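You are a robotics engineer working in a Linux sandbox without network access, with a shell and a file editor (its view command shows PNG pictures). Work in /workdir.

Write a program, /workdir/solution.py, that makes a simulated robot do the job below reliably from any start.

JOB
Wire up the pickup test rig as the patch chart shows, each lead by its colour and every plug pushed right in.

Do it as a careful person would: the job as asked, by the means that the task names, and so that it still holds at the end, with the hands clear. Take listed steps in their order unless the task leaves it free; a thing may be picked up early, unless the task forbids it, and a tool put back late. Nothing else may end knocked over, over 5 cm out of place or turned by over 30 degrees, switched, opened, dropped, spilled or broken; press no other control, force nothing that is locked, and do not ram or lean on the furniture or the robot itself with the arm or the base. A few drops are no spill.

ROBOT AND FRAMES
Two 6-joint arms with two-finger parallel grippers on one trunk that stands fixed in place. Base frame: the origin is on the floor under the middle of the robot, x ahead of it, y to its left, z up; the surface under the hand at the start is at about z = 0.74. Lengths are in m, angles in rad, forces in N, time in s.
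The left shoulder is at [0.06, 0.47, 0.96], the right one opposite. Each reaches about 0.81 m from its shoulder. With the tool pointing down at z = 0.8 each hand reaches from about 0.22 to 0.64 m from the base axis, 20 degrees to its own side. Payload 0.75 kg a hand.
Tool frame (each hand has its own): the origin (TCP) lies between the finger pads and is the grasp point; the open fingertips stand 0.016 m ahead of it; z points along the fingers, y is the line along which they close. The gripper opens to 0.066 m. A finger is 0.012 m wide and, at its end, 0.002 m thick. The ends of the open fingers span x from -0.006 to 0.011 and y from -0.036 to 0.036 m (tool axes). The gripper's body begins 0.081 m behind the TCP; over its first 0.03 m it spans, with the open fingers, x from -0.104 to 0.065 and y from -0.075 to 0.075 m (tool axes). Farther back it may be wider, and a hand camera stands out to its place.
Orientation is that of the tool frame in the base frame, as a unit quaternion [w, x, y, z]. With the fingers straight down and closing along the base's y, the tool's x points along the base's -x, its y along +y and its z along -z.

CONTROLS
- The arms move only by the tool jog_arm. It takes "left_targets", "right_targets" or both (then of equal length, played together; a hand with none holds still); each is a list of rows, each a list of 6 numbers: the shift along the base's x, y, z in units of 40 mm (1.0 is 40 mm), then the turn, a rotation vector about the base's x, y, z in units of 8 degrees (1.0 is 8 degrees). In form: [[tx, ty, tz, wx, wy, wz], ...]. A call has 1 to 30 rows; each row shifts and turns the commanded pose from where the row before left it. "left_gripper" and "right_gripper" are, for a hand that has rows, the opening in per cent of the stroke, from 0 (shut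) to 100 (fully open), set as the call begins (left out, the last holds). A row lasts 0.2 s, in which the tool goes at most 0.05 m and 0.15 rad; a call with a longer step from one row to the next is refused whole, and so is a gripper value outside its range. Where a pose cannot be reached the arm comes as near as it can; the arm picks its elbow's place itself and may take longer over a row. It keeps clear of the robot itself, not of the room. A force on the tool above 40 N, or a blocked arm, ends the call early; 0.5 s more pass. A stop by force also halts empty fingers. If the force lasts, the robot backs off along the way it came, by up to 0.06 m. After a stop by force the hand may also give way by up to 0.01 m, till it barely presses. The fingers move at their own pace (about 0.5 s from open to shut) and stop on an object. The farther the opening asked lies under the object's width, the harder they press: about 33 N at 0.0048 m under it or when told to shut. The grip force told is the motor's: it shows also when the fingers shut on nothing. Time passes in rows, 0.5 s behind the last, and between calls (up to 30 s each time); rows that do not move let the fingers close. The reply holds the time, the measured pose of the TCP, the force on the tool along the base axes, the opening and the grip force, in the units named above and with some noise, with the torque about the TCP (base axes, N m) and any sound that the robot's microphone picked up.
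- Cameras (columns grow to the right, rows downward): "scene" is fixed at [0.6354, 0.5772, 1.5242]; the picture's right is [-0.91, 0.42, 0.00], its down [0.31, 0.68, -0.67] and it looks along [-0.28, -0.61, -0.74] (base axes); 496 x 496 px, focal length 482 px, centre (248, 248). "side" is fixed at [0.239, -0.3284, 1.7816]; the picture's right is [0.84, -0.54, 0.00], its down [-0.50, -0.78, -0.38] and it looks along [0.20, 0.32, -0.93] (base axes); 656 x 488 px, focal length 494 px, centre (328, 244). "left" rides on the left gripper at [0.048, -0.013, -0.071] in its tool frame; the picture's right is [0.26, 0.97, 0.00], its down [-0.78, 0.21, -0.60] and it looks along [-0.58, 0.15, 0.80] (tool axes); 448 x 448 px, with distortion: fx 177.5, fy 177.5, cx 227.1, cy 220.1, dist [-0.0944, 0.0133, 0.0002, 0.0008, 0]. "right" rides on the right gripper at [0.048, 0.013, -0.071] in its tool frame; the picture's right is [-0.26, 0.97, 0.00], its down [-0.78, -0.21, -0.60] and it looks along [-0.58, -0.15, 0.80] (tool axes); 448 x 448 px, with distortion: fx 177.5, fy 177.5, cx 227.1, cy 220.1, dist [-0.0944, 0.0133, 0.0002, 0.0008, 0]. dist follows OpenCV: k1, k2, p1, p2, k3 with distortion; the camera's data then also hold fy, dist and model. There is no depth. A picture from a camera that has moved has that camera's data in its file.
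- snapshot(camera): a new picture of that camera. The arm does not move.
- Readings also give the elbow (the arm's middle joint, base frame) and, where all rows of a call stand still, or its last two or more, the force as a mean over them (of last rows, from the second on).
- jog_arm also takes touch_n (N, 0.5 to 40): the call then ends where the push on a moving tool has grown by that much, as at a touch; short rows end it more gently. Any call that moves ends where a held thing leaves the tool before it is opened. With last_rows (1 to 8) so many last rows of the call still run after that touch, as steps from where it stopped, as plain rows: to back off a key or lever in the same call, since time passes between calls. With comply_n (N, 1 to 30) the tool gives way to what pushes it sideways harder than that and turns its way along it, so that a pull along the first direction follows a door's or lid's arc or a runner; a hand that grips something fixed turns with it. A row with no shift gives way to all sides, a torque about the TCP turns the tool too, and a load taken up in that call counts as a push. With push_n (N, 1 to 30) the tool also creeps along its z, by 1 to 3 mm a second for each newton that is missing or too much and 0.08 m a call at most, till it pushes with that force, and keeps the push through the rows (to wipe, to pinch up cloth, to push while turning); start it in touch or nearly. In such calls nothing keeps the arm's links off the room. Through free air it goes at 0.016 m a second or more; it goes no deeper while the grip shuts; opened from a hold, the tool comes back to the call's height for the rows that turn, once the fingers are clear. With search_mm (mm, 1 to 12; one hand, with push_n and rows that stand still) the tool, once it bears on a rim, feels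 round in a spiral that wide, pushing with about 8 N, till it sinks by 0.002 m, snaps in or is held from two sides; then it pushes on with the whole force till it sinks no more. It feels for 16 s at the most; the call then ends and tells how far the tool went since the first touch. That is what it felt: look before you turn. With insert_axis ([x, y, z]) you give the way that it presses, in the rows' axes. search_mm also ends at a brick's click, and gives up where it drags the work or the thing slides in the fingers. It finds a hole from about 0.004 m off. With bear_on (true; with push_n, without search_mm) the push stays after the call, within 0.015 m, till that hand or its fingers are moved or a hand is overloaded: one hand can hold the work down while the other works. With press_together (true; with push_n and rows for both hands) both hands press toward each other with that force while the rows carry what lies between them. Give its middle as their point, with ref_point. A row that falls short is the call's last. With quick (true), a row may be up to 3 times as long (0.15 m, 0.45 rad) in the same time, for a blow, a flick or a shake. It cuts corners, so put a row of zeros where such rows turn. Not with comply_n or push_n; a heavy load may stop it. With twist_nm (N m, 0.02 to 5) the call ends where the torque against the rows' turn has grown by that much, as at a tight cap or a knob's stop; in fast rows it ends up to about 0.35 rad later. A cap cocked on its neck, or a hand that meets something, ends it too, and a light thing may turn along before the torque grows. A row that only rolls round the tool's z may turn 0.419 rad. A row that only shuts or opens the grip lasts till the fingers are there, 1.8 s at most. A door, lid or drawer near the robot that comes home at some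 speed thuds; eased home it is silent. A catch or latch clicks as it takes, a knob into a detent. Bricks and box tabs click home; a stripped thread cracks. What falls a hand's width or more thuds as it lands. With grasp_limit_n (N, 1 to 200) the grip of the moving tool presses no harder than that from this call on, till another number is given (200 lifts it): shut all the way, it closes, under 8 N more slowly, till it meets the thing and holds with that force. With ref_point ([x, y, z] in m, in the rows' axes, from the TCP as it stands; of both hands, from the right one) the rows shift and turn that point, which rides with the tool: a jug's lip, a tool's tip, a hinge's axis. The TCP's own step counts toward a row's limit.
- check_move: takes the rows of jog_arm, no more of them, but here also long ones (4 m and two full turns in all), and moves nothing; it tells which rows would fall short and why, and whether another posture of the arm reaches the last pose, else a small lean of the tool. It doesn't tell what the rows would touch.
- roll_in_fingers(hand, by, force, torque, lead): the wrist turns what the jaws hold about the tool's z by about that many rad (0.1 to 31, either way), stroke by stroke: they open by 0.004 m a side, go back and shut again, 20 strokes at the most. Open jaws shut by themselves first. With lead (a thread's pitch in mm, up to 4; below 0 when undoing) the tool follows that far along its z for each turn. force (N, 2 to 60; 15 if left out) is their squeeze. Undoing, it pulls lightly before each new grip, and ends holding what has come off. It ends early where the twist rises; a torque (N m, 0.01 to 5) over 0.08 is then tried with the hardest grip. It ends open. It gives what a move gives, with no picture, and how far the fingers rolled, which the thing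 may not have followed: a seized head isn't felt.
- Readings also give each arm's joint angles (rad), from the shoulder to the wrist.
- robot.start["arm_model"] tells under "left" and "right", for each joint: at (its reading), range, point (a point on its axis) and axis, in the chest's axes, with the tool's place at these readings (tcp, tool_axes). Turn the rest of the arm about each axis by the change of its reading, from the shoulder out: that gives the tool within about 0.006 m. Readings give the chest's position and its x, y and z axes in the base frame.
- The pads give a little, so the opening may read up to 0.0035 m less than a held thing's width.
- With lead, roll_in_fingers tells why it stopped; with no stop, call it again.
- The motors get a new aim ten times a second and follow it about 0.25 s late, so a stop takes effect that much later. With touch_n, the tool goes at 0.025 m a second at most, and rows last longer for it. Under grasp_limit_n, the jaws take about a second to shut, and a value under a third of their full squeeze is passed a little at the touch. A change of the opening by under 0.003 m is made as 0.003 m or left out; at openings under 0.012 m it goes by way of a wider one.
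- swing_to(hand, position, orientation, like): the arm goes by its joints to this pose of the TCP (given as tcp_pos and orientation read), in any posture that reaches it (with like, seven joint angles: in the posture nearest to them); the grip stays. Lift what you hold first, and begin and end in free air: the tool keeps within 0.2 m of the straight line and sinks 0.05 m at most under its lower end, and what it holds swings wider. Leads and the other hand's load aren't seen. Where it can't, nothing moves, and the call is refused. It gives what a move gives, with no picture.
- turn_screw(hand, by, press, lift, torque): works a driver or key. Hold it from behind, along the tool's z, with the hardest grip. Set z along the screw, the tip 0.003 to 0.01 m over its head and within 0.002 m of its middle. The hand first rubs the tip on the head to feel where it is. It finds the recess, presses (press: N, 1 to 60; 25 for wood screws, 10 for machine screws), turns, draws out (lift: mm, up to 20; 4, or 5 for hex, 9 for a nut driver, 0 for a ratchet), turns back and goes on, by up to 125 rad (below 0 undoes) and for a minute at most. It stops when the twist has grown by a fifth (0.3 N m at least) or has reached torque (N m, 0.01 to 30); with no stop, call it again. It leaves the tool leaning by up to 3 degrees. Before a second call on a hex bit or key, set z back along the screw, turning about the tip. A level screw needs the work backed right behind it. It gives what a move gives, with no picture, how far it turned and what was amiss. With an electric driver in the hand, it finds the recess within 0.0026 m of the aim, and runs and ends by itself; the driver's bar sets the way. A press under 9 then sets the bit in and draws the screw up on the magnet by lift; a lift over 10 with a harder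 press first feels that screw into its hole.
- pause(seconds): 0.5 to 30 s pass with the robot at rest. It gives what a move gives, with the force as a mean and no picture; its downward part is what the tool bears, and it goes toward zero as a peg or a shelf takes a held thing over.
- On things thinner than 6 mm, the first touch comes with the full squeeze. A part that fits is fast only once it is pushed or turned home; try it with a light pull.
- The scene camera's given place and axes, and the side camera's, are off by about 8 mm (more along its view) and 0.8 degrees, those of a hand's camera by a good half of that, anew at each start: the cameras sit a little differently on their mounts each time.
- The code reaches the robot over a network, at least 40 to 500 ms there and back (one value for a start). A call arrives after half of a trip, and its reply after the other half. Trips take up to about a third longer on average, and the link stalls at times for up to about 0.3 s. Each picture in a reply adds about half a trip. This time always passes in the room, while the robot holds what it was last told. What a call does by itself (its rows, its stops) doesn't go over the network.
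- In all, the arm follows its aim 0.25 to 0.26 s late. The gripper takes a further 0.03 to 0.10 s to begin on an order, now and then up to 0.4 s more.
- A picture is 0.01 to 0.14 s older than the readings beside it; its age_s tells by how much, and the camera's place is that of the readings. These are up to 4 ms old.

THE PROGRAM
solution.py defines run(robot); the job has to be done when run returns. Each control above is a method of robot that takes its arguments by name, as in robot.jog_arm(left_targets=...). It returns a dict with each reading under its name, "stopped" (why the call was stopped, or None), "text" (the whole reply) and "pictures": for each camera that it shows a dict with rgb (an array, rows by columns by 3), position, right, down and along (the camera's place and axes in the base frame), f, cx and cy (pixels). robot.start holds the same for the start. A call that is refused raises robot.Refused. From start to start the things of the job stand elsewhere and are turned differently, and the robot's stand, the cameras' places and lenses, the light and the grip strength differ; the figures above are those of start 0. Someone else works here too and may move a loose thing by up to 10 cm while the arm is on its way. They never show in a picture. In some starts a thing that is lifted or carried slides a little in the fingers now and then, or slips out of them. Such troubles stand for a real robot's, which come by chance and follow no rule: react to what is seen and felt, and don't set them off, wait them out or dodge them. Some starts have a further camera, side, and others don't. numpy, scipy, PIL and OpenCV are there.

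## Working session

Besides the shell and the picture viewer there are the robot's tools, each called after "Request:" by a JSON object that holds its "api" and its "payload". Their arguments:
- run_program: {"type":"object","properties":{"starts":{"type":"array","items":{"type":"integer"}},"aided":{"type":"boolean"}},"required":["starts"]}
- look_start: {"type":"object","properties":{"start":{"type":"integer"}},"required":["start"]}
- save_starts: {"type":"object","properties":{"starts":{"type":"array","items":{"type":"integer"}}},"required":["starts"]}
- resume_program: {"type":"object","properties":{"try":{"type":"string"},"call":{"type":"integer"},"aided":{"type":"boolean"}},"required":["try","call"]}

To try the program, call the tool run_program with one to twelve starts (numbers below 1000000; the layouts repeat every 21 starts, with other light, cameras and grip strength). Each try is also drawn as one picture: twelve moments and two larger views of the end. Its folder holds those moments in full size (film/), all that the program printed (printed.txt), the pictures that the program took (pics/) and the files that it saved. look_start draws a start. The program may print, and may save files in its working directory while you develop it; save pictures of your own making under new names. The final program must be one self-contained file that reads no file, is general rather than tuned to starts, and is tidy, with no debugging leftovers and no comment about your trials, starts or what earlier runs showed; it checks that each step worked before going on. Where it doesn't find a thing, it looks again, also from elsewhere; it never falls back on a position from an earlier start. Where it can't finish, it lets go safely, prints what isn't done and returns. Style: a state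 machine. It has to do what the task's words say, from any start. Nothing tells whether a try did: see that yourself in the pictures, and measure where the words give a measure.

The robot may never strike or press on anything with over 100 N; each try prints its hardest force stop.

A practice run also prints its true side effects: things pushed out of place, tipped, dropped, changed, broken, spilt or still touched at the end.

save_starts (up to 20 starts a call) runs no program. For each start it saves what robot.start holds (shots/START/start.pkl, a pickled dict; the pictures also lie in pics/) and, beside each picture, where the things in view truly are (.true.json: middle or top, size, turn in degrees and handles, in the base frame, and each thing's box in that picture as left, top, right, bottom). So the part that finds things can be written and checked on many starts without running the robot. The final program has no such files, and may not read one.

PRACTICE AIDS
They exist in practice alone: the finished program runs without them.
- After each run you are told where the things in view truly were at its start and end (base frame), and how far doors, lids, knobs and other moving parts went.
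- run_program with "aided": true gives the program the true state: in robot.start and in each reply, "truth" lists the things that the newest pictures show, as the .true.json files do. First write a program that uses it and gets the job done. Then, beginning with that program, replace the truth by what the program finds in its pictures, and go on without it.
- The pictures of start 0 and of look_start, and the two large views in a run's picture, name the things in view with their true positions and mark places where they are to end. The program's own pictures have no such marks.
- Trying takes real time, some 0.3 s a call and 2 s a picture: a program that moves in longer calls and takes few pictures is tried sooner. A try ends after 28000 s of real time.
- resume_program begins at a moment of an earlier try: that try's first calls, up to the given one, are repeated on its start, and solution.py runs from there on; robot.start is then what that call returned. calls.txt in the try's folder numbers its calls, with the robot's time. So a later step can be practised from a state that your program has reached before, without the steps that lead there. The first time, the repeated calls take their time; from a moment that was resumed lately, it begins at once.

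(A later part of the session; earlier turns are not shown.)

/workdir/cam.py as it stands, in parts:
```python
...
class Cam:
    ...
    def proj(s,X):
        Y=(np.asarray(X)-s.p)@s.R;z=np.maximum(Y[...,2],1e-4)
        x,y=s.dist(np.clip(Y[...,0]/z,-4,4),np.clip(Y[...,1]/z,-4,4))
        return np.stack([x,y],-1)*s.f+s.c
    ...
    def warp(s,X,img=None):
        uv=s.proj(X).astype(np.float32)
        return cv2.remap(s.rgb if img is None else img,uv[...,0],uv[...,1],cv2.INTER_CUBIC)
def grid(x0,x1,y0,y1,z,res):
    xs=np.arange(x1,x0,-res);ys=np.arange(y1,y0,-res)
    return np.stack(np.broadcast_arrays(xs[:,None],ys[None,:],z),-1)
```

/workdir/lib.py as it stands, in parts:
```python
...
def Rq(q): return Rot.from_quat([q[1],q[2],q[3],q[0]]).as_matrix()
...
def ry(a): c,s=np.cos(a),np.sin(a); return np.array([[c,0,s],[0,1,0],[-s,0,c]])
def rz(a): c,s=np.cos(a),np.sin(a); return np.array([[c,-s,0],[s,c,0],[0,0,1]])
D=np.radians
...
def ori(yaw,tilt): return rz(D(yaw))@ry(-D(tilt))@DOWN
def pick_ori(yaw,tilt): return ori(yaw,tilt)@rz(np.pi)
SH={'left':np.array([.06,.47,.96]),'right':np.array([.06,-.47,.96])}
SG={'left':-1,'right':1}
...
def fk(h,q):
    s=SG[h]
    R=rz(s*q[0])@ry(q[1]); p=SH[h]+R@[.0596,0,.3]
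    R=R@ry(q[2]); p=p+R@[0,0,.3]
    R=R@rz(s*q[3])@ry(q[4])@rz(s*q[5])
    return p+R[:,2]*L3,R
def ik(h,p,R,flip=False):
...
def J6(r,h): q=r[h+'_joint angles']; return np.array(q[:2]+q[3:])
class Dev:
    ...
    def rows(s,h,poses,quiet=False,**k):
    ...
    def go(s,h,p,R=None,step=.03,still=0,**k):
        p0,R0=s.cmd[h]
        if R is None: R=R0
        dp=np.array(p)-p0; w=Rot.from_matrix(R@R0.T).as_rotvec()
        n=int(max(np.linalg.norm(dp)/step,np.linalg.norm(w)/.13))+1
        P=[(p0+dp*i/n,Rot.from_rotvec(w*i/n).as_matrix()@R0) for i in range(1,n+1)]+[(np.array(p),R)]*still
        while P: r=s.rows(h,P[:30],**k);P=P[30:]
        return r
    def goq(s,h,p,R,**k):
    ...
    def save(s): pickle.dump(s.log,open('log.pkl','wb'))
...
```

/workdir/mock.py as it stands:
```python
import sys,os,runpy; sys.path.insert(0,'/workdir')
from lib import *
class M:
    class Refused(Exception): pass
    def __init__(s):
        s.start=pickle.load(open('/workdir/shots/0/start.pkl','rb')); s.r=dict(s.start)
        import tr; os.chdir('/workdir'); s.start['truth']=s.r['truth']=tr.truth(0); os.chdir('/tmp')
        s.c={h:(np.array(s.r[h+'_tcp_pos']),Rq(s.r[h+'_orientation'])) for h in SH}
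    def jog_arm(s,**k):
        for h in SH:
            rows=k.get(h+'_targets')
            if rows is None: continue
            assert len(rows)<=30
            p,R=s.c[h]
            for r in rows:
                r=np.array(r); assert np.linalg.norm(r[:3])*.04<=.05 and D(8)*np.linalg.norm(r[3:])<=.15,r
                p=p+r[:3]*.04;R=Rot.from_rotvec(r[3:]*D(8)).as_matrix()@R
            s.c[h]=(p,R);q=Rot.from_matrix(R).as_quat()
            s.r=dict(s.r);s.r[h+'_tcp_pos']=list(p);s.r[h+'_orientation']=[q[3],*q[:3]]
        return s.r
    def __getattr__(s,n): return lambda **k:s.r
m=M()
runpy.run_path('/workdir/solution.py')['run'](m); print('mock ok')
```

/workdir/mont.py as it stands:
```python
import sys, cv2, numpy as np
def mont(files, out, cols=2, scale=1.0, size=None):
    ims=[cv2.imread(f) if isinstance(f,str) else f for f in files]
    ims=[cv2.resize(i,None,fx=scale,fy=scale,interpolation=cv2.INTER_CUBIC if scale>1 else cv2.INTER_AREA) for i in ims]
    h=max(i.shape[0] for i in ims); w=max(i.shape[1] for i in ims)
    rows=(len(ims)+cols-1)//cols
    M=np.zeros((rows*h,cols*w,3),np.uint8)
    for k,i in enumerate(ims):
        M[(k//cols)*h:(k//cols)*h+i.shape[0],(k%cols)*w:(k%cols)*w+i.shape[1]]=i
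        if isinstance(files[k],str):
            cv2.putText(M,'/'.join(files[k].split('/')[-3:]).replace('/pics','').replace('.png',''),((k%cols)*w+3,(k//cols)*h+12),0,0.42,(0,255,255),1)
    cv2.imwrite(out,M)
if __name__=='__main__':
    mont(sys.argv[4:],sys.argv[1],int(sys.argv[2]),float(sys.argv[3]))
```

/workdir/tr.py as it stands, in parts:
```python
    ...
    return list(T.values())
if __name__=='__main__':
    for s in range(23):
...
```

View /workdir/v/a.png

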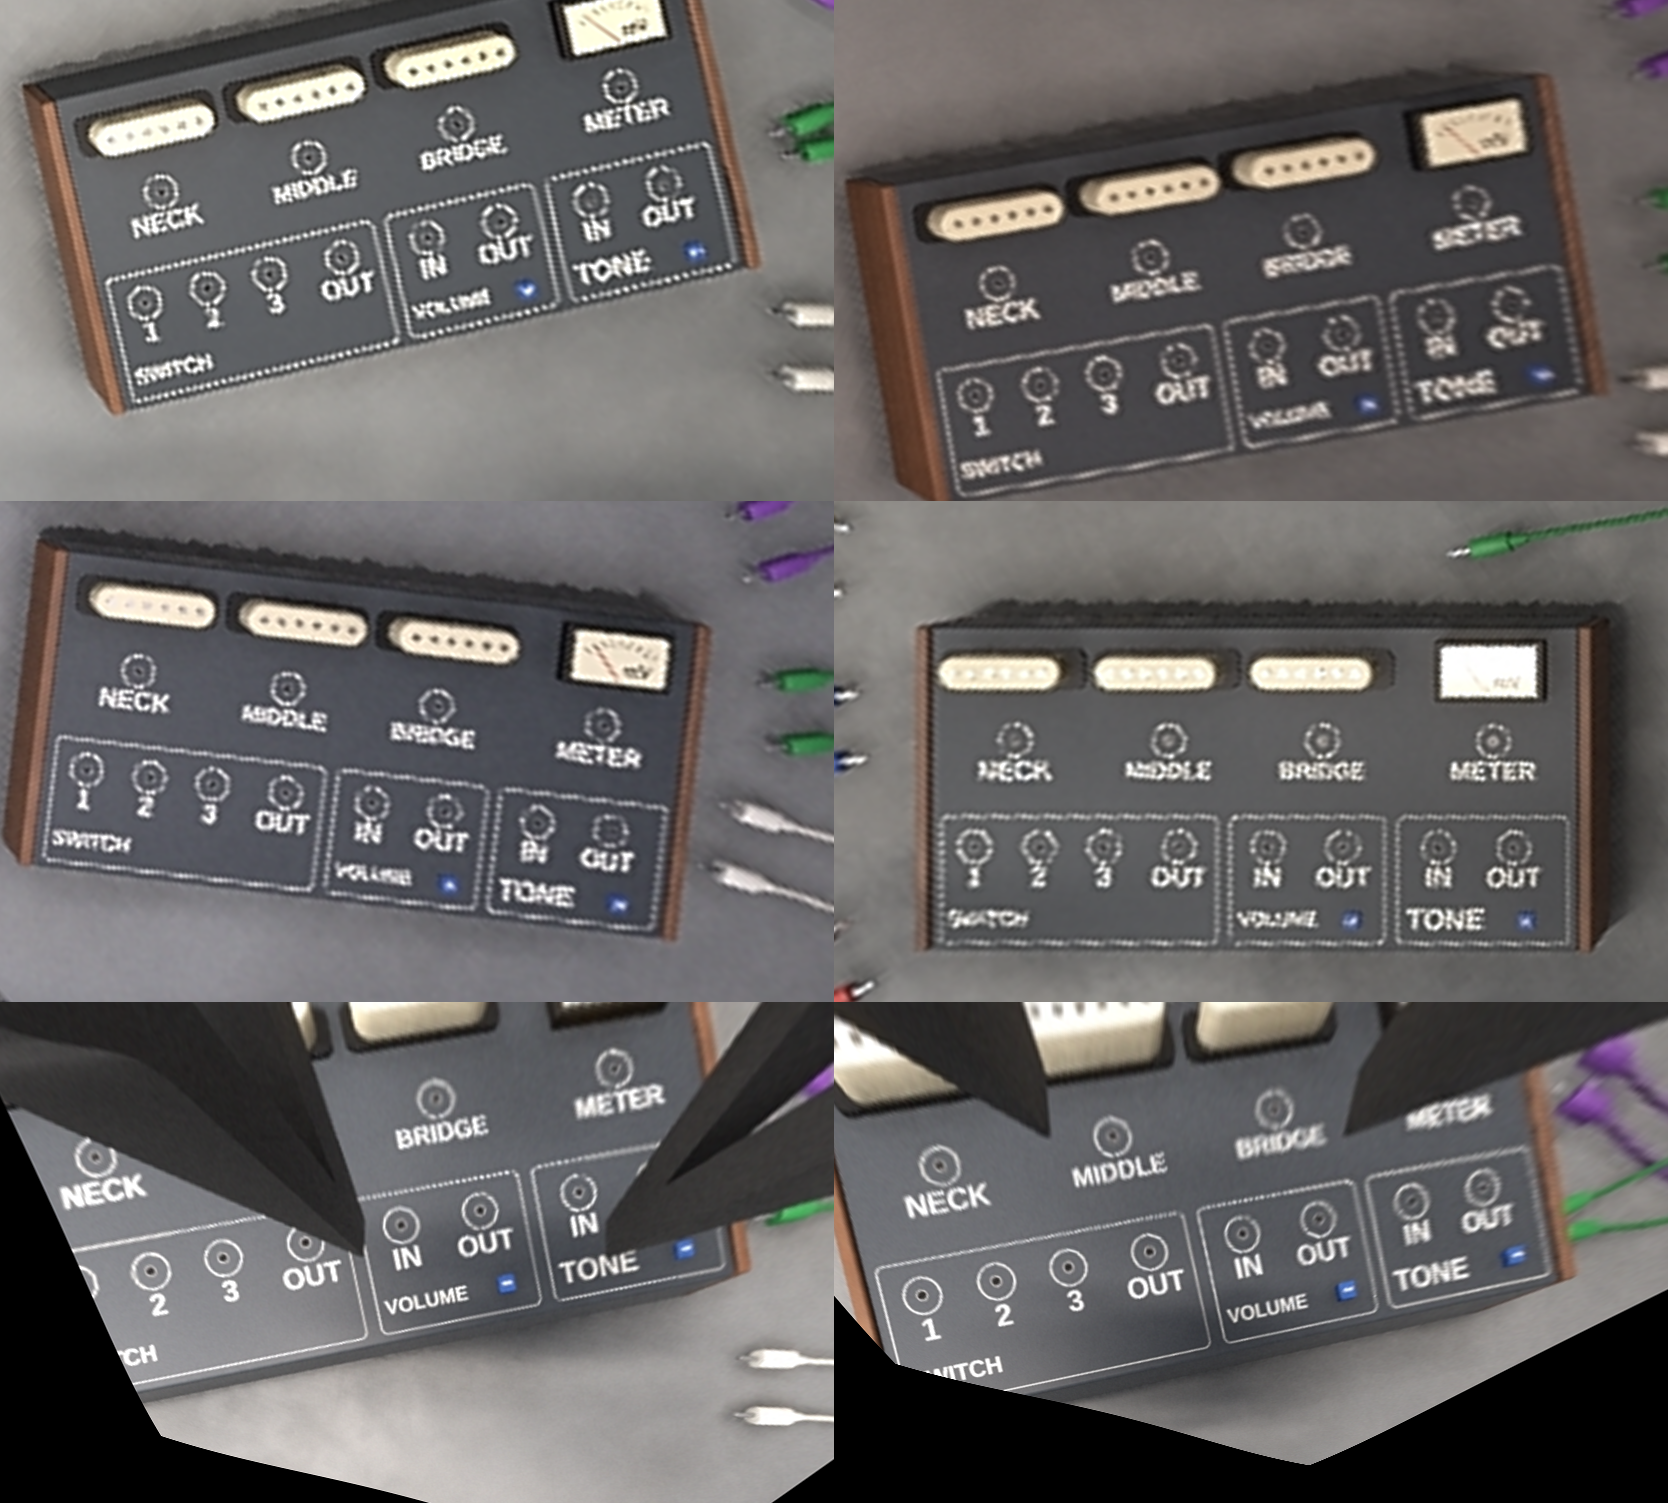

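```bash
cd /workdir && cat > panel0.py <<'EOF'
from cam import *
from scipy.spatial.transform import Rotation as Rot
from scipy.optimize import least_squares
from lib import rz,D
k=.98
SOCK=np.array([[-.035,-u/1e3] for u in (-168.6,-129.6,-91,-46,7.8,52.8,109,154)]+[[.029,-u/1e3] for u in (-144,-52,40,142)])*k
FR=[[-.093*k,-.017*k,-b*k/1e3,-a*k/1e3] for a,b in ((-187,-22),(-15,78),(85,187))]
RING=.0108
RES=.0005
def draw(res,X0,X1,Y0,Y1,blur):
    G=grid(X0,X1,Y0,Y1,0,res)[...,:2]; d=np.full(G.shape[:2],1.)
    for s in SOCK: d=np.minimum(d,abs(np.linalg.norm(G-s,axis=-1)-RING))
    for x0,x1,y0,y1 in FR:
        q=abs(G-[(x0+x1)/2,(y0+y1)/2])-[(x1-x0)/2-.004,(y1-y0)/2-.004]
        d=np.minimum(d,abs(np.linalg.norm(np.maximum(q,0),axis=-1)+np.minimum(q.max(-1),0)-.004))
    return np.exp(-.5*(d/blur)**2).astype(np.float32)
def ridge(rgb,n):
    g=np.log(rgb.astype(np.float32).min(-1)+20)
    return np.clip(g-cv2.morphologyEx(g,cv2.MORPH_OPEN,np.ones((n,n),np.uint8)),0,.5)
def coarse(cam,z):
    res=.002;G=grid(.25,.75,-.45,.3,z,res)
    im=cv2.GaussianBlur(ridge(cam.warp(G),5),(0,0),1);best=(-1,)
    T=draw(res,-.15,.15,-.22,.22,.0025)
    for a in np.arange(-25,25.1,1.5):
        t=cv2.warpAffine(T,cv2.getRotationMatrix2D((T.shape[1]/2,T.shape[0]/2),a,1),T.shape[::-1])
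        m=cv2.matchTemplate(im,t,cv2.TM_CCOEFF_NORMED);i=np.unravel_index(m.argmax(),m.shape)
        if m[i]>best[0]: best=(m[i],G[i[0]+T.shape[0]//2,i[1]+T.shape[1]//2],D(a))
    return best
g=np.arange(-27,28)*RES;rr=np.hypot(*np.meshgrid(g,g))
RT=np.exp(-.5*((rr-RING)/.0009)**2).astype(np.float32)
def rings(cam,search):
    n=int(search/RES);o=np.arange(27+n,-28-n,-1)*RES;out=[]
    O=np.stack(np.broadcast_arrays(o[:,None],o[None,:],0),-1)
    for i,s in enumerate(SOCK):
        c=np.r_[s,0];uv=cam.proj(c)
        if not((uv>8)&(uv<np.array(cam.rgb.shape[1::-1])-8)).all() or (c-cam.p)@cam.R[:,2]<.02: continue
        m=cv2.matchTemplate(ridge(cam.warp(O+c),13),RT,cv2.TM_CCOEFF_NORMED)
        a,b=np.unravel_index(m.argmax(),m.shape)
        if m[a,b]<.4 or min(a,b)==0 or max(a,b)==2*n: continue
        sub=lambda l,c,r:.5*(l-r)/(l-2*c+r)
        off=np.array([n-a-sub(*m[a-1:a+2,b]),n-b-sub(*m[a,b-1:b+2]),0])*RES
        out.append((i,cam.proj(c+off),m[a,b]))
    return out
def pnp(cam,obs,sp=.01,sr=.06,scale=1.):
    X=np.c_[SOCK[[o[0] for o in obs]],np.zeros(len(obs))];U=np.array([o[1] for o in obs])
    def mk(x): return Cam(cam.pic,cam.p+x[:3],Rot.from_rotvec(x[3:]).as_matrix()@cam.R)
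    f=lambda x:np.r_[(mk(x).proj(X)-U).ravel(),x[:3]/sp*.3,x[3:]/sr*.3]
    r=least_squares(f,np.zeros(6),loss='soft_l1',f_scale=scale,x_scale=.01)
    r=least_squares(f,r.x,loss='cauchy',f_scale=scale,x_scale=.01)
    return mk(r.x),np.linalg.norm(r.fun[:-6].reshape(-1,2),axis=1)
if __name__=='__main__':
    out=[]
    for st in range(4):
        L=pickle.load(open(f'runs/006_start{st}/log.pkl','rb'));P=[l for l in L if 'snap' in l]
        sc,bp,ba=coarse(Cam(P[-1]['pic']),.785);print(st,sc,bp,np.degrees(ba))
        for j,l in enumerate(P):
            c=Cam(l['pic']);c=Cam(c.pic,rz(-ba)@(c.p-bp),rz(-ba)@c.R);ok=True
            for s in (.022,.012,.004,.003):
                obs=rings(c,s)
                if len(obs)<4: ok=False;break
                c,e=pnp(c,obs)
            if ok and (e<1).sum()>=6:
                out.append(dict(st=st,j=j,h=l['snap'],pic=l['pic'],r=l['r'],box=(bp,ba),p=c.p,R=c.R,obs=[o for o,x in zip(obs,e) if x<1.5]))
        print(len(out))
    pickle.dump(out,open('views.pkl','wb'))
EOF
time python3 panel0.py
```

```text
0 0.4718756 [ 0.478 -0.068  0.785] 9.5
0
1 0.42581195 [ 0.532 -0.038  0.785] -4.0
0
2 0.45876604 [ 0.542 -0.066  0.785] 12.5
0
3 0.15432073 [ 0.548 -0.124  0.785] -25.0
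0
real	0m6.992s
user	0m6.974s
sys	0m0.139s
```

```bash
cd /workdir && python3 - <<'EOF'
from panel0 import *
from mont import mont
st=2
L=pickle.load(open(f'runs/006_start{st}/log.pkl','rb'));P=[l for l in L if 'snap' in l]
sc,bp,ba=coarse(Cam(P[-1]['pic']),.785)
ims=[]
for j in (-1,6,7,12):
    c=Cam(P[j]['pic']);c=Cam(c.pic,rz(-ba)@(c.p-bp),rz(-ba)@c.R)
    im=c.warp(grid(-.12,.12,-.22,.22,0,.0006));T=draw(.0006,-.12,.12,-.22,.22,.0004);im[T>.5]=(255,0,0);ims.append(im[...,::-1])
    print([(o[0],round(o[2],2)) for o in rings(c,.022)])
mont(ims,'v/a.png',2)
EOF
```

```text
[(6, np.float32(0.42))]
[(0, np.float32(0.7)), (1, np.float32(0.69)), (2, np.float32(0.6)), (4, np.float32(0.42)), (8, np.float32(0.65)), (10, np.float32(0.61)), (11, np.float32(0.5))]
[(0, np.float32(0.72)), (1, np.float32(0.63)), (2, np.float32(0.52)), (8, np.float32(0.78)), (9, np.float32(0.66)), (10, np.float32(0.47))]
[(0, np.float32(0.41)), (1, np.float32(0.59)), (2, np.float32(0.59)), (3, np.float32(0.59)), (4, np.float32(0.55)), (5, np.float32(0.45)), (8, np.float32(0.5)), (9, np.float32(0.69)), (10, np.float32(0.51))]
```

View /workdir/v/a.png

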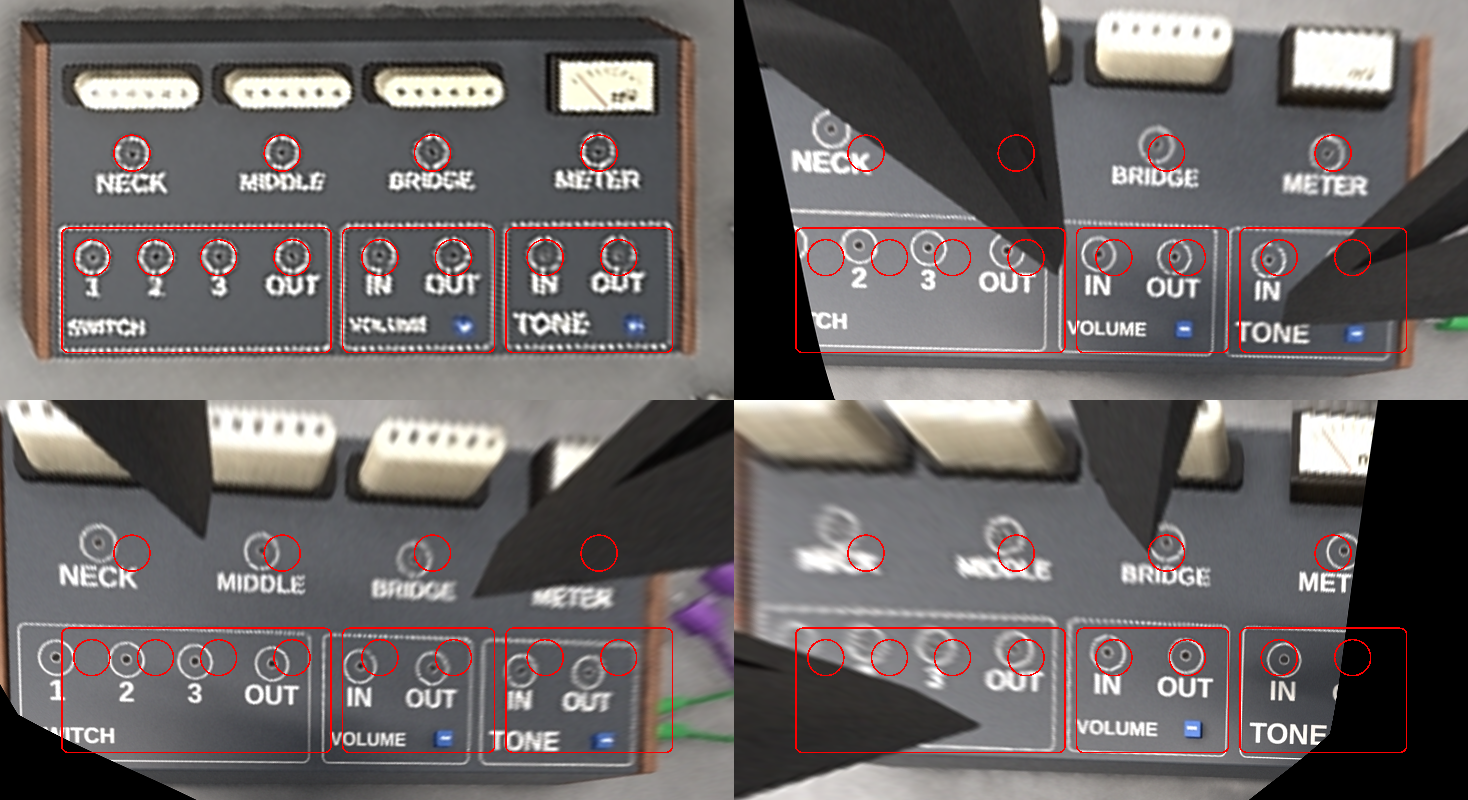

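```bash
cd /workdir && cat > panel1.py <<'EOF'
from cam import *
from scipy.spatial.transform import Rotation as Rot
from scipy.optimize import least_squares
from scipy.ndimage import map_coordinates
from lib import rz,D
import os
k=.975
M=dict(SOCK=np.array([[-.035,-u/1e3] for u in (-168.6,-129.6,-91,-46,7.8,52.8,109,154)]+[[.029,-u/1e3] for u in (-144,-52,40,142)])*k,
 FR=np.array([[-.092*k,-.017*k,-b*k/1e3,-a*k/1e3] for a,b in ((-187,-22),(-15,78),(85,186))]),RING=.0102)
if os.path.exists('model.pkl'): M=pickle.load(open('model.pkl','rb'))
NAMES='1 2 3 OUT IN OUT IN OUT NECK MIDDLE BRIDGE METER'.split();WID=dict(zip('1 2 3 OUT IN NECK MIDDLE BRIDGE METER'.split(),(6,7,7,29,13,41,49,48,48)))
def curves(M):
    P=[];N=[];I=[]
    a=np.arange(24)*np.pi/12;u=np.c_[np.cos(a),np.sin(a)]
    for i,s in enumerate(M['SOCK']):
        m=u[:,0]>-.9
        P.append(s+M['RING']*u[m]);N.append(u[m]);I+=[i]*m.sum()
    for i,(x0,x1,y0,y1) in enumerate(M['FR']):
        for j,x in enumerate((x0,x1)):
            y=np.linspace(y0+.006,y1-.006,(30,17,19)[i]);P.append(np.c_[y*0+x,y]);N.append(np.c_[y*0+1,y*0]);I+=[12+i*4+j]*len(y)
        for j,y in enumerate((y0,y1)):
            x=np.linspace(x0+.006,x1-.006,13);P.append(np.c_[x,x*0+y]);N.append(np.c_[x*0,x*0+1]);I+=[14+i*4+j]*len(x)
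    z=lambda A:np.c_[np.vstack(A),np.zeros(len(I))]
    return z(P),z(N),np.array(I)
def draw(res):
    f=.0002;im=np.zeros((1500,2400),np.uint8);px=lambda x,y:(int(round((.24-y)/f)),int(round((.15-x)/f)))
    for s in M['SOCK']: cv2.circle(im,px(*s),int(M['RING']/f),255,5)
    for x0,x1,y0,y1 in M['FR']: cv2.rectangle(im,px(x0,y0),px(x1,y1),255,4)
    T=[(n,s[0]-.0183,s[1],WID[n]/1e3,.0105) for n,s in zip(NAMES,M['SOCK'])]+[('SWITCH',-.0765,.154,.046,.008),('VOLUME',-.0765,-.013,.046,.008),('TONE',-.0765,-.111,.044,.011)]
    for n,x,y,w,h in T:
        t=np.zeros((60,400),np.uint8);cv2.putText(t,n,(5,50),0,1.6,255,6);a,b,c,d=cv2.boundingRect(t)
        u,v=px(x+h/2,y+w/2);t=cv2.resize(t[b:b+d,a:a+c],(int(w/f),int(h/f)));im[v:v+t.shape[0],u:u+t.shape[1]]|=t
    return cv2.resize(im,None,fx=f/res,fy=f/res,interpolation=cv2.INTER_AREA).astype(np.float32)/255
def ridge(rgb,n):
    g=np.log(rgb.astype(np.float32).min(-1)+20)
    return np.clip(g-cv2.morphologyEx(g,cv2.MORPH_OPEN,np.ones((n,n),np.uint8)),0,.7)
T1=cv2.GaussianBlur(draw(.001),(0,0),1.2)
def coarse(cam,z):
    res=.002;G=grid(.25,.75,-.45,.3,z,res)
    im=cv2.GaussianBlur(ridge(cam.warp(G),7),(0,0),1);best=(-1,)
    T=cv2.GaussianBlur(draw(res),(0,0),1.2);m0=np.zeros_like(T);m0[53:123,24:216]=1
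    for a in np.arange(-25,25.1,1.5):
        A=cv2.getRotationMatrix2D((T.shape[1]/2,T.shape[0]/2),a,1);w=cv2.warpAffine(m0,A,T.shape[::-1])
        t=cv2.warpAffine(T,A,T.shape[::-1]);t=(t-(t*w).sum()/w.sum())*w
        m=cv2.matchTemplate(im,t,cv2.TM_CCORR)/(t*t).sum();i=np.unravel_index(m.argmax(),m.shape)
        if m[i]>best[0]: best=(m[i],G[i[0]+T.shape[0]//2,i[1]+T.shape[1]//2],D(a))
    return best
def moved(cam,x): return Cam(cam.pic,cam.p+x[:3],Rot.from_rotvec(x[3:]).as_matrix()@cam.R)
def inside(cam,X,m=3):
    uv=cam.proj(X);return ((uv>m)&(uv<np.array(cam.rgb.shape[1::-1])-m-1)).all(-1)&((X-cam.p)@cam.R[:,2]>.015)
def patches(cam,n):
    G=grid(-.1495,.1495,-.2395,.2395,0,.001);im=cv2.GaussianBlur(ridge(cam.warp(G),11),(0,0),1.);X=[];U=[]
    for s in list(M['SOCK']-[.006,0])+[(-.076,y) for y in (.16,.02,-.02,-.07,-.11,-.16)]:
        i,j=int((.15-s[0])*1e3),int((.24-s[1])*1e3)
        if not inside(cam,G[i,j],10): continue
        m=cv2.matchTemplate(im[i-20-n:i+21+n,j-24-n:j+25+n],T1[i-20:i+21,j-24:j+25],cv2.TM_CCOEFF_NORMED)
        a,b=np.unravel_index(m.argmax(),m.shape)
        if m[a,b]>.45 and 0<min(a,b) and max(a,b)<2*n: X.append(G[i,j]);U.append(cam.proj(G[i+a-n,j+b-n]))
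    return np.array(X),np.array(U)
def solve(cam,res,sp,sr,scales,c0=None):
    x=np.zeros(6);c0=c0 or cam
    x0=np.r_[c0.p-cam.p,Rot.from_matrix(c0.R@cam.R.T).as_rotvec()];W=1/np.r_[[sp]*3,[sr]*3]**2
    for s in scales:
        r=res(moved(cam,x));J=np.stack([(res(moved(cam,x+e))-r)/1e-5 for e in np.eye(6)*1e-5],-1)
        w=1/(1+(r/s)**2)**2/s**2
        H=J.T@(J*w[:,None])+np.diag(W)
        x=x-np.linalg.solve(H,J.T@(w*r)+W*(x-x0))
    return moved(cam,x),res(moved(cam,x)),H
CP,CN,CI=curves(M)
def ridges(cam,span):
    g=cv2.GaussianBlur(np.log(cam.rgb.astype(np.float32).min(-1)+20),(0,0),.6)
    uv=cam.proj(CP);t=cam.proj(CP+np.cross(CN,[0,0,1])*1e-4)-uv;t/=np.linalg.norm(t,axis=1)[:,None]+1e-12;n=t[:,::-1]*[1,-1]
    sc=abs(((cam.proj(CP+CN*1e-4)-uv)*n).sum(1))*10
    w=np.maximum(1.6,sc*1.1)
    o=np.linspace(-1,1,17)*np.maximum(span*sc,1.2)[:,None]
    S=lambda d:sum(map_coordinates(g,(uv[:,None]+d[...,None]*n[:,None]+a*t[:,None]).T[::-1],order=1).T for a in (-1,0,1))/3
    c,l,r=S(o),S(o-w[:,None]),S(o+w[:,None]);v=c-(l+r)/2;i=v.argmax(1).clip(1,15);a=np.arange(len(i))
    L,C,R_=v[a,i-1],v[a,i],v[a,i+1]
    ok=inside(cam,CP,6)&(sc>.35)&(C>=L)&(C>=R_)&(np.minimum(c-l,c-r)[a,i]>.05)
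    d=o[a,i]+(o[:,1]-o[:,0])*.5*(L-R_)/(L-2*C+R_-1e-9)
    return ok,uv+d[:,None]*n,n
def track(cam,searches=(28,12,5)):
    c0=cam
    for n in searches:
        X,U=patches(cam,n)
        if len(X)<4: return None
        cam,e,_=solve(cam,lambda c:(c.proj(X)-U).ravel(),.01,.06,[n*1.5,n,n,n/2,n/2,n/4,n/4,max(n/6,1)],c0)
    for span in (3,2,1.5):
        ok,U,n=ridges(cam,span)
        cam,e,H=solve(cam,lambda c:((c.proj(CP[ok])-U[ok])*n[ok]).sum(1),.01,.06,[span/2,span/3,span/3],c0)
    return cam,ok,U,n,e,H
if __name__=='__main__':
    out=[]
    for st in range(4):
        L=pickle.load(open(f'runs/006_start{st}/log.pkl','rb'));P=[l for l in L if 'snap' in l]
        sc,bp,ba=coarse(Cam(P[-1]['pic']),.782);print(st,sc,bp,np.degrees(ba));s=''
        for j,l in enumerate(P):
            c=Cam(l['pic']);c=Cam(c.pic,rz(-ba)@(c.p-bp),rz(-ba)@c.R)
            t=track(c)
            if t is None: s+=' -';continue
            c,ok,U,n,e,H=t;good=(abs(e)<.5).sum();s+=f' {good}/{len(e)}'
            if good>100 and good>.7*len(e): out.append(dict(st=st,j=j,h=l['snap'],pic=l['pic'],r=l['r'],box=(bp,ba),p=c.p,R=c.R,ok=ok,U=U,n=n,H=H))
        print(s,len(out))
    pickle.dump(out,open('views.pkl','wb'))
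EOF
time python3 panel1.py
```

```text
0 1.26796 [ 0.476 -0.072  0.782] 9.5
 134/217 109/171 76/88 - 144/199 143/248 180/303 196/317 89/154 129/193 104/240 119/202 146/250 83/155 130/188 146/238 118/192 107/172 175/259 94/184 180/318 152/251 104/193 134/232 88/135 116/256 117/203 134/235 51/98 224/335 109/185 145/282 140/254 131/227 - 37/51 122/155 164/204 65/79 121/181 181/300 158/233 205/275 150/254 - 183/246 134/232 24/63 190/269 - - - 134/238 184/303 - 127/227 - 254/357 7
1 1.3006535 [ 0.532 -0.044  0.782] -5.5
 117/171 99/133 - - 115/166 130/231 130/204 249/355 89/115 83/157 - 135/251 34/63 - 95/149 - 106/162 - 191/326 147/241 230/361 156/295 - 173/243 - 151/268 - - - 189/350 128/205 129/170 184/280 38/66 - - 58/64 88/111 - 222/287 203/328 - 214/272 - 172/230 178/229 224/306 126/235 183/229 49/113 209/325 135/174 117/197 216/372 105/160 - 164/274 57/83 17
2 1.3594534 [ 0.542 -0.068  0.782] 12.5
 118/146 100/117 76/103 - 113/150 136/231 174/282 255/336 139/222 137/270 169/305 139/247 149/271 95/154 144/263 157/300 147/263 118/207 195/272 152/276 217/367 207/282 140/296 140/274 100/175 159/271 205/301 194/341 102/195 256/353 134/201 183/267 189/290 154/288 - - - - - 157/241 223/309 168/239 195/278 174/244 127/168 170/225 197/272 175/293 151/204 145/223 141/248 107/159 141/248 236/346 - 140/227 179/318 312/429 32
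3 0.29479516 [ 0.52  -0.08   0.782] -1.0
 121/167 - - - 129/180 143/253 202/299 216/326 - - 147/269 122/228 154/262 82/150 - 142/256 - - 183/313 - - - 129/220 139/256 - 144/273 145/226 155/304 - 249/373 - 209/340 148/269 155/285 - - - - - 149/204 159/297 183/268 203/266 - 124/170 172/237 179/283 104/205 181/226 131/208 148/221 99/139 126/227 179/321 - 136/229 132/228 - 39
real	0m18.296s
user	0m18.639s
sys	0m0.641s
```

```bash
cd /workdir && sed -i 's/good>100 and good>.7\*len(e)/good>100 and good>.5*len(e)/' panel1.py && cat > ba.py <<'EOF'
from panel1 import *
V=pickle.load(open('views.pkl','rb'));V=[v for v in V if v['h']!='scene']
def unp(m): 
    return dict(SOCK=M['SOCK']+m[:24].reshape(12,2),FR=M['FR']+m[24:36].reshape(3,4),RING=M['RING']+m[36])
m=np.zeros(39);cams=[Cam(v['pic'],v['p'],v['R']) for v in V]
def res(v,c,P,dc): return ((c.proj(P[v['ok']])+dc-v['U'][v['ok']])*v['n'][v['ok']]).sum(1)
for it in range(5):
    H=np.eye(39)*1e2;b=np.zeros(39);P=curves(unp(m))[0];Ps=[curves(unp(m+e*1e-5))[0] for e in np.eye(39)];E=[]
    H[37,37]=H[38,38]=1e-3
    for k,v in enumerate(V):
        c,r,_=solve(cams[k],lambda c:res(v,c,P,m[37:]),1,1,[.5,.5]);cams[k]=c;E.append(r)
        Jc=np.stack([(res(v,moved(c,e),P,m[37:])-r)/1e-5 for e in np.eye(6)*1e-5],-1)
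        Jm=np.stack([(res(v,c,p,m[37:]+e[37:]*1e-5)-r)/1e-5 for p,e in zip(Ps,np.eye(39))],-1)
        w=1/(1+(r/.6)**2);Jc*=w[:,None];Jm*=w[:,None];r=r*w
        Jm-=Jc@np.linalg.lstsq(Jc,Jm,rcond=None)[0];H+=Jm.T@Jm;b+=Jm.T@r
    m-=np.linalg.solve(H,b);print(np.median(abs(np.concatenate(E))),m[36:])
N=unp(m);print(N['SOCK'].T*1e3,N['FR']*1e3,N['RING'],sep='\n');pickle.dump(N,open('model.pkl','wb'))
EOF
python3 panel1.py >/dev/null; python3 ba.py >/dev/null; python3 panel1.py >/dev/null;python3 ba.py; python3 panel1.py
```

```text
0.06961842610238557 [-0.0001 -0.0989  0.0437]
0.0705110023929214 [-0.0002 -0.1178  0.0404]
0.07000867534275497 [-0.0004 -0.1195  0.0395]
0.07021288970835579 [-0.0005 -0.1211  0.0373]
0.07019147276044024 [-0.0006 -0.1208  0.0371]
[[  -9.6217   -9.6087   -9.5921   -9.5957   -9.5892   -9.5882   -9.5894   -9.5718   52.2588   52.28     52.3066   52.3343]
 [ 173.5346  135.5954   97.6867   53.7832    1.8785  -42.0441  -97.9248 -141.8722  149.6197   59.78    -30.0473 -129.8955]]
[[ -65.3485    8.0491   31.8121  193.1893]
 [ -65.3493    8.0676  -66.0227   23.5736]
 [ -65.3629    8.0727 -173.614   -74.2047]]
0.009087486797549714
0 0.94683033 [ 0.454 -0.084  0.782] 9.5
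 228/230 175/180 - - 229/230 291/291 369/369 401/401 217/217 243/243 291/292 257/257 283/283 180/180 245/245 293/295 247/247 221/221 320/320 232/232 366/367 311/312 267/267 294/295 186/186 297/298 288/288 318/323 120/120 412/412 229/229 333/334 306/306 268/269 - - 180/184 247/249 - 260/260 391/391 286/287 351/353 321/323 - 309/311 314/314 31/66 346/346 - - - 279/279 398/398 - 260/262 - 380/382 46
1 0.9625992 [ 0.508 -0.05   0.782] -5.5
 186/191 154/166 - - 185/190 81/106 125/188 - - - - 89/154 - - - - - - 362/366 - 121/174 355/355 - 314/314 - - - - - 427/428 73/118 102/133 357/357 - - - - - - 374/377 427/429 - - 258/265 299/303 295/297 378/384 337/338 296/296 - - 252/254 273/274 427/433 232/232 - 369/371 73/82 70
2 1.0285162 [ 0.52  -0.082  0.782] 12.5
 177/181 138/144 - 154/160 171/177 249/249 333/335 415/417 75/118 293/293 363/363 300/300 304/306 195/195 283/286 345/345 314/314 252/253 345/345 323/325 399/400 345/345 353/356 311/311 223/226 330/334 377/380 379/381 223/223 415/418 260/260 335/337 355/355 334/339 - - - - - 299/301 391/394 301/302 346/349 309/309 251/251 294/296 349/349 372/372 275/277 286/288 324/326 222/222 287/288 425/428 - 269/273 384/384 455/455 120
3 0.31848285 [0.6   0.008 0.782] -16.0
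 - - - - - - - - - - - - - - - - - - - - - - - - - - - - - - - - - - - - - - - - - - - - - - - - - - - - - - - - - - 120
```

```bash
cd /workdir && python3 - <<'EOF'
import numpy as np,pickle
M=dict(SOCK=np.array([[-34,y] for y in (164,126,88,44,-8,-52,-108,-152)]+[[28,y] for y in (140,50,-40,-140)])/1e3,
FR=np.array([[-89.85,-16.3,22.1,183.8],[-89.85,-16.3,-75.9,13.8],[-89.85,-16.3,-183.8,-84.15]])/1e3,RING=.0091)
pickle.dump(M,open('model.pkl','wb'))
EOF
sed -i 's/sc,bp,ba=coarse(Cam(P\[-1\]\[.pic.\]),.782)/sc,bp,ba=coarse(Cam(P[-1]["pic"]),.782) if st!=3 else coarse(Cam(P[7]["pic"]),.782)/' panel1.py; python3 panel1.py | cut -c1-60; python3 - <<'EOF'
from panel1 import *
from mont import mont
V=pickle.load(open('views.pkl','rb'))
G=grid(-.11,.11,-.21,.21,0,.00025);A=[];W=[]
for v in V:
    c=Cam(v['pic'],v['p'],v['R'])
    if v['h']=='scene' or v['st']!=2: continue
    im=c.warp(G).astype(np.float32);d=np.linalg.norm(G-c.p,axis=-1)
    w=(c.p[2]/d**3)**2*inside(c,G)*(cv2.erode(im.max(-1),np.ones((9,9)))>52)
    A.append(im*w[...,None]);W.append(w)
im=(sum(A)/(sum(W)[...,None]+1e-9)).astype(np.uint8)
T=draw(.00025)[160:160+im.shape[0],120:120+im.shape[1]];im[...,0]=np.maximum(im[...,0],(T*150).astype(np.uint8))
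cv2.imwrite('v/a.png',im[...,::-1])
EOF
```

```text
0 1.3298744 [ 0.476 -0.07   0.782] 9.5
 227/229 175/181 112/114 - 229/230 291/291 369/369 400/401 2
1 1.3307911 [ 0.534 -0.042  0.782] -5.5
 187/192 153/163 - - 183/189 285/285 129/193 443/445 - 279/2
2 1.4103595 [ 0.542 -0.068  0.782] 12.5
 177/181 136/144 86/91 - 169/176 249/249 332/334 415/417 281
3 0.70013756 [ 0.492 -0.062  0.782] -1.0
 205/208 157/160 122/122 150/150 207/211 287/287 377/377 417
```

View /workdir/v/a.png

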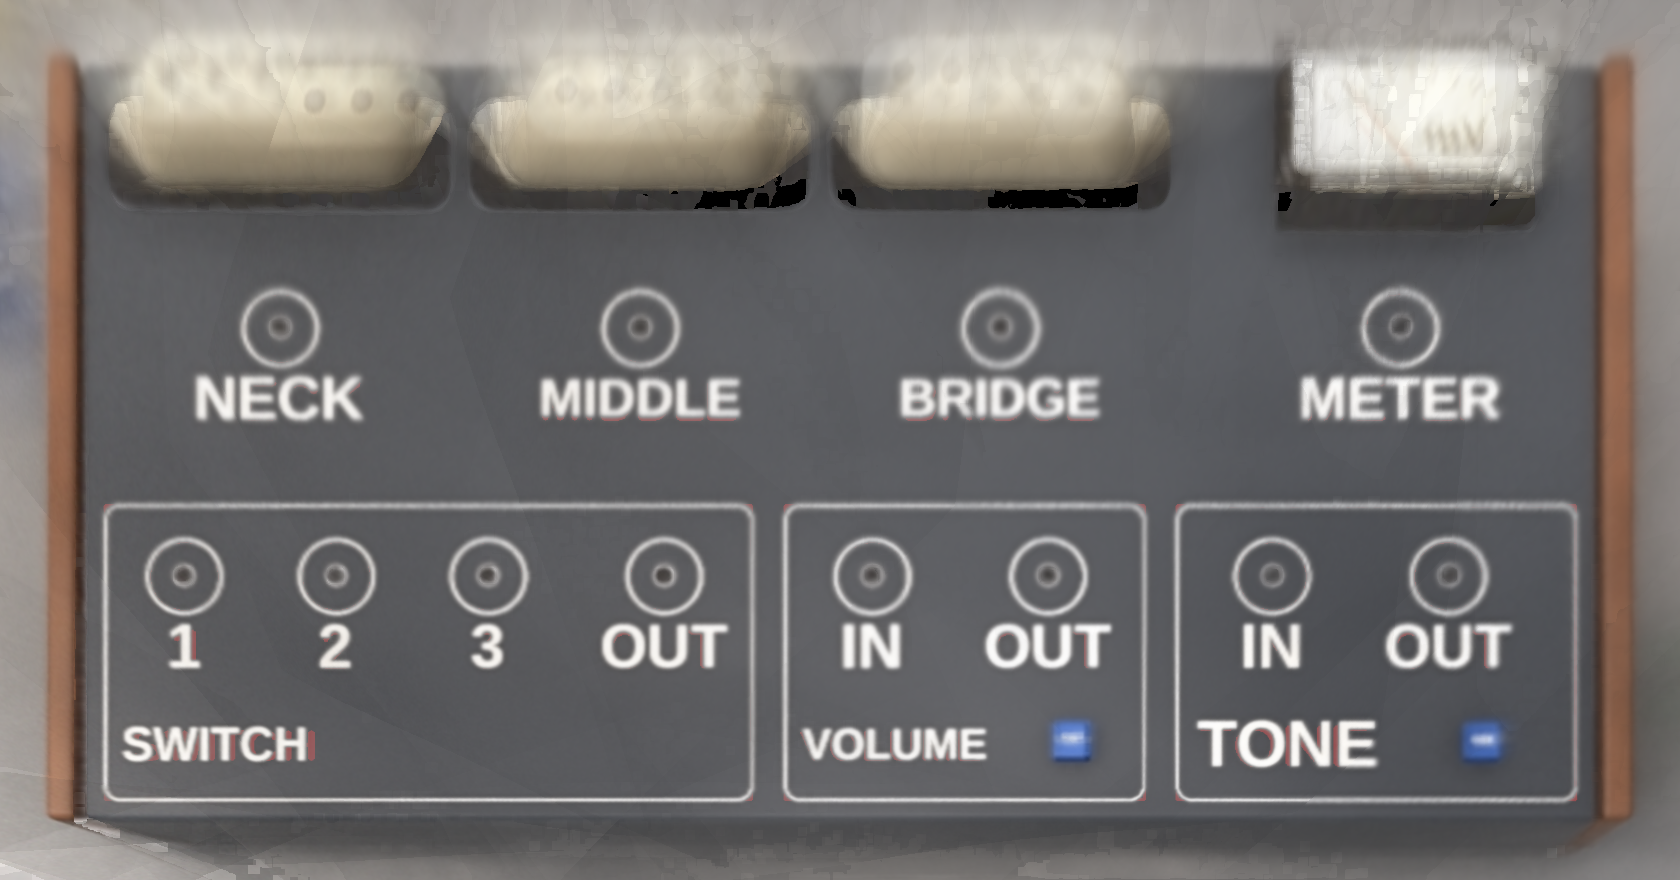

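```bash
cd /workdir && cat > kfit.py <<'EOF'
from panel1 import *
from lib import *
V=[v for v in pickle.load(open('views.pkl','rb')) if v['h']!='scene']
# nominal mount
MT={}
for h in SH:
    a=[(Rq(v['r'][h+'_orientation']),np.array(v['r'][h+'_tcp_pos']),Cam(v['pic'])) for v in V if v['h']==h]
    MT[h]=(np.mean([R.T@(c.p-p) for R,p,c in a],0),Rot.from_matrix([R.T@c.R for R,p,c in a]).mean().as_matrix())
def frames(h,q):
    s=SG[h];R=rz(s*q[0]);P=[SH[h],SH[h]];A=[s*R[:,2],R[:,1]];R=R@ry(q[1]);p=SH[h]+R@[.0596,0,.3];P.append(p);A.append(R[:,1])
    R=R@ry(q[2]);p=p+R@[0,0,.3];P+=[p,p,p];A.append(s*R[:,2]);R=R@rz(s*q[3]);A.append(R[:,1]);R=R@ry(q[4]);A.append(s*R[:,2]);R=R@rz(s*q[5])
    return np.array(P),np.array(A),p+R[:,2]*L3,R
def grav(h,q):
    P,A,p,R=frames(h,q)
    ms=[(.8,(P[1]+P[2])/2+0*p,2),(.9,(P[2]+P[3])/2,3),(.7,P[3]+R@[-.012,0,.09],6)]
    t=np.zeros(6)
    for m,c,n in ms: t[:n]+=(np.cross(c-P[:n],[0,0,-9.81*m])*A[:n]).sum(1)
    return t
for v in V:
    h=v['h'];c=Cam(v['pic']);R=c.R@MT[h][1].T;p=c.p-R@MT[h][0];v['q']=ik(h,p,R,flip=J6(v['r'],h)[4]<0);v['g']=grav(h,v['q']);v['tp']=p;v['tR']=R
def pred(v,a,box,mode):
    h=v['h'];dq=a[:6].copy()
    if 'g' in mode: dq+=a[12:18]*v['g']
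    if 's' in mode: dq+=a[18:24]*np.tanh(v['g']/.05)
    p,R=fk(h,v['q']+dq);cp=p+R@(MT[h][0]+a[6:9]);cR=R@Rot.from_rotvec(a[9:12]).as_matrix()@MT[h][1]
    B=rz(-box[3]);return B@(cp-box[:3]),B@cR
if __name__=='__main__':
  for h in MT: print(h,MT[h][0],MT[h][1].T)
  for mode in ('','g','gs'):
    for st in range(4):
        W=[v for v in V if v['st']==st]
        def f(x,raw=False):
            E=[]
            for v in W:
                p,R=pred(v,x[4:28] if v['h']=='right' else x[28:],x[:4],mode);E.append(np.r_[(p-v['p'])*1e3,np.degrees(Rot.from_matrix(R@v['R'].T).as_rotvec())*3])
            if raw: return np.array(E)
            pr=np.r_[[.05]*6,[.005]*3,[.01]*3,[.05]*6,[.03]*6]
            return np.r_[np.ravel(E),x[4:]/np.r_[pr,pr]]
        x=least_squares(f,np.r_[W[0]['box'][0],W[0]['box'][1],np.zeros(48)],loss='soft_l1',x_scale=.01).x
        print(mode,st,len(W),'box',x[:4],'rms',np.round(np.sqrt((f(x,True)**2).mean(0))/[1,1,1,3,3,3],2))
        if mode!='':
          for a in (x[4:28],x[28:]): print('    ',np.round(a[:18 if mode=='g' else 24]*1e3,0).astype(int))
EOF
python3 kfit.py
```

```text
left [ 0.0481 -0.0128 -0.0704] [[ 0.2565  0.9665  0.0001]
 [-0.7753  0.2058 -0.5971]
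 [-0.5771  0.1531  0.8022]]
right [ 0.0479  0.0124 -0.0709] [[-0.2555  0.9668 -0.0004]
 [-0.7758 -0.2052 -0.5966]
 [-0.5769 -0.1521  0.8025]]
 0 46 box [ 0.4847 -0.0672  0.7816  0.1783] rms [0.32 0.25 0.27 0.05 0.07 0.04]
 1 34 box [ 0.5218 -0.0737  0.7777 -0.1023] rms [0.67 7.98 1.56 1.13 0.25 0.46]
 2 50 box [ 0.5293 -0.0638  0.7809  0.2217] rms [0.34 0.26 0.43 0.06 0.08 0.06]
 3 49 box [ 0.4993 -0.0691  0.782  -0.0025] rms [0.33 0.31 0.37 0.07 0.1  0.07]
g 0 46 box [ 0.4847 -0.0671  0.7815  0.1783] rms [0.29 0.25 0.26 0.05 0.07 0.04]
     [ -3   7  -8 -11  40 -11  -2  -2   0  13   3   0   0   0   1  -1  -3   1]
     [-15   4  -7  55  17  58   7   2  -5  -7   1  -2   0   0   2   7  -1   2]
g 1 34 box [ 0.5221 -0.0739  0.7774 -0.1015] rms [0.66 7.98 1.57 1.13 0.24 0.45]
     [ -2   5  10 -30  13  63   1   3   7  -1  -5   1   0   0  -2  15   2  -2]
     [ 47  17   0 -90 -49 -26   6  -5   2  -2  -3   1   0   1  -5  -6  -4  -1]
g 2 50 box [ 0.5293 -0.0638  0.7817  0.2218] rms [0.32 0.25 0.33 0.07 0.08 0.06]
     [  1   6  -5  -3  42 -18   0   2   7  10   1  -1   0   0   0  -1  -3   1]
     [ -5 -13  17   3  24  -9  -5   2   2  -8  -1   0   0   1  -3  -8  -4  -2]
g 3 49 box [ 0.4995 -0.069   0.7815 -0.0023] rms [0.32 0.32 0.36 0.06 0.1  0.07]
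     [ 29  12  -6 -94  29  44   1   0   1   2   9   1   0   0  -2   3   0   0]
     [  4   4 -14  10  17  64  -3   2  -1  -1  -1  -2   0   0   0  -2  -2   0]
gs 0 46 box [ 0.4847 -0.0671  0.7815  0.1783] rms [0.28 0.25 0.26 0.05 0.07 0.04]
     [ -3   5  -6 -11  41 -11  -2  -2   0  13   3   0   0   0   1  -1  -1   0   0   2  -2   0  -1   2]
     [-14   3  -5  55  17  58   7   2  -5  -7   1  -2   0   0   2   5   0   0   0   1  -2   1  -1   3]
gs 1 34 box [ 0.522  -0.0738  0.7771 -0.1009] rms [0.67 7.97 1.58 1.13 0.23 0.45]
     [ -2   4   9 -30  12  63   1   3   7  -1  -4   1   0   0  -3  17  10  -2   0   1   3  -1  -2 -15]
     [ 47  13   0 -90 -49 -25   6  -5   2  -3  -4   1   0   0  -4 -11   7   0   0   4   0   2  -3  -2]
gs 2 50 box [ 0.5293 -0.0638  0.7817  0.2218] rms [0.31 0.25 0.33 0.07 0.08 0.06]
     [  1   4  -4  -3  42 -18   0   2   7  10   1  -1   0   0   0   1  -1   0   0   1  -1  -1  -1   1]
     [ -5 -10  14   3  24  -9  -5   2   2  -7  -2   0   0   1  -3  -7  -8   0   0  -3   5   0   1  -3]
gs 3 49 box [ 0.4995 -0.069   0.7815 -0.0022] rms [0.31 0.32 0.36 0.06 0.09 0.07]
     [ 29   9  -4 -94  29  44   1   0   1   2   9   1   0   0  -2   5   4   0   0   3  -2   0  -2  -1]
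     [  4   3 -10  10  17  64  -3   2  -1  -1  -1  -2   0   0   0  -4  -3   0   0   1  -4   1   1   0]
```

```bash
cd /workdir && cat > solution.py <<'EOF'
import sys; sys.path.insert(0,'/workdir')
from lib import *
def run(robot):
    d=Dev(robot); rng=np.random.default_rng(int(robot.start['left_tcp_pos'][0]*1e4))
    d.goq('left',[.25,.4,1.0],ori(-20,0))
    for h in ('right','left'):
        s=SG[h];n=0
        while n<(7 if h=='right' else 4):
            pick=n%2
            if pick: p=np.array([rng.uniform(.3,.55),-s*rng.uniform(.1,.4),.85]);R=pick_ori(s*rng.uniform(70,130),40)
            else: p=np.array([rng.uniform(.42,.52),-s*rng.uniform(-.05,.2),.87]);R=ori(s*rng.uniform(-10,50),50)
            q=ik(h,p,R)
            if q is None or abs(q[3])>1.7 or q[4]<.25 or q[2]<.6 or q[4]>2.1 or abs(q[5])>2.9: continue
            p0=d.cmd[h][0]
            d.go(h,p0+[0,0,.1],quiet=True)
            d.goq(h,p+[0,0,.1],R,quiet=True); d.goq(h,p,R,quiet=True); n+=1
            sg=rng.choice([-1,1],6);A=np.array([.012,.03,.018,.02,.012,.02])
            for k in range(4):
                q0=ik(h,*d.cmd[h]);sg=-sg;q1=q+sg*A*(1 if k<2 else 1.3)
                N=(8,8,3,3)[k]
                d.rows(h,[fk(h,q0+(q1-q0)*i/N) for i in range(1,N+1)],quiet=True);d.log[-1]['sg']=sg;d.log[-1]['N']=N
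                if k%2: d.rows(h,[d.cmd[h]]*5,quiet=True);d.log[-1]['sg']=sg;d.log[-1]['N']=0
        d.go(h,d.cmd[h][0]+[0,0,.1]);d.goq(h,[.25,-.4*s,1.0],ori(20*s,0))
    d.save()
EOF
python3 mock.py
```

```text
mock ok
```

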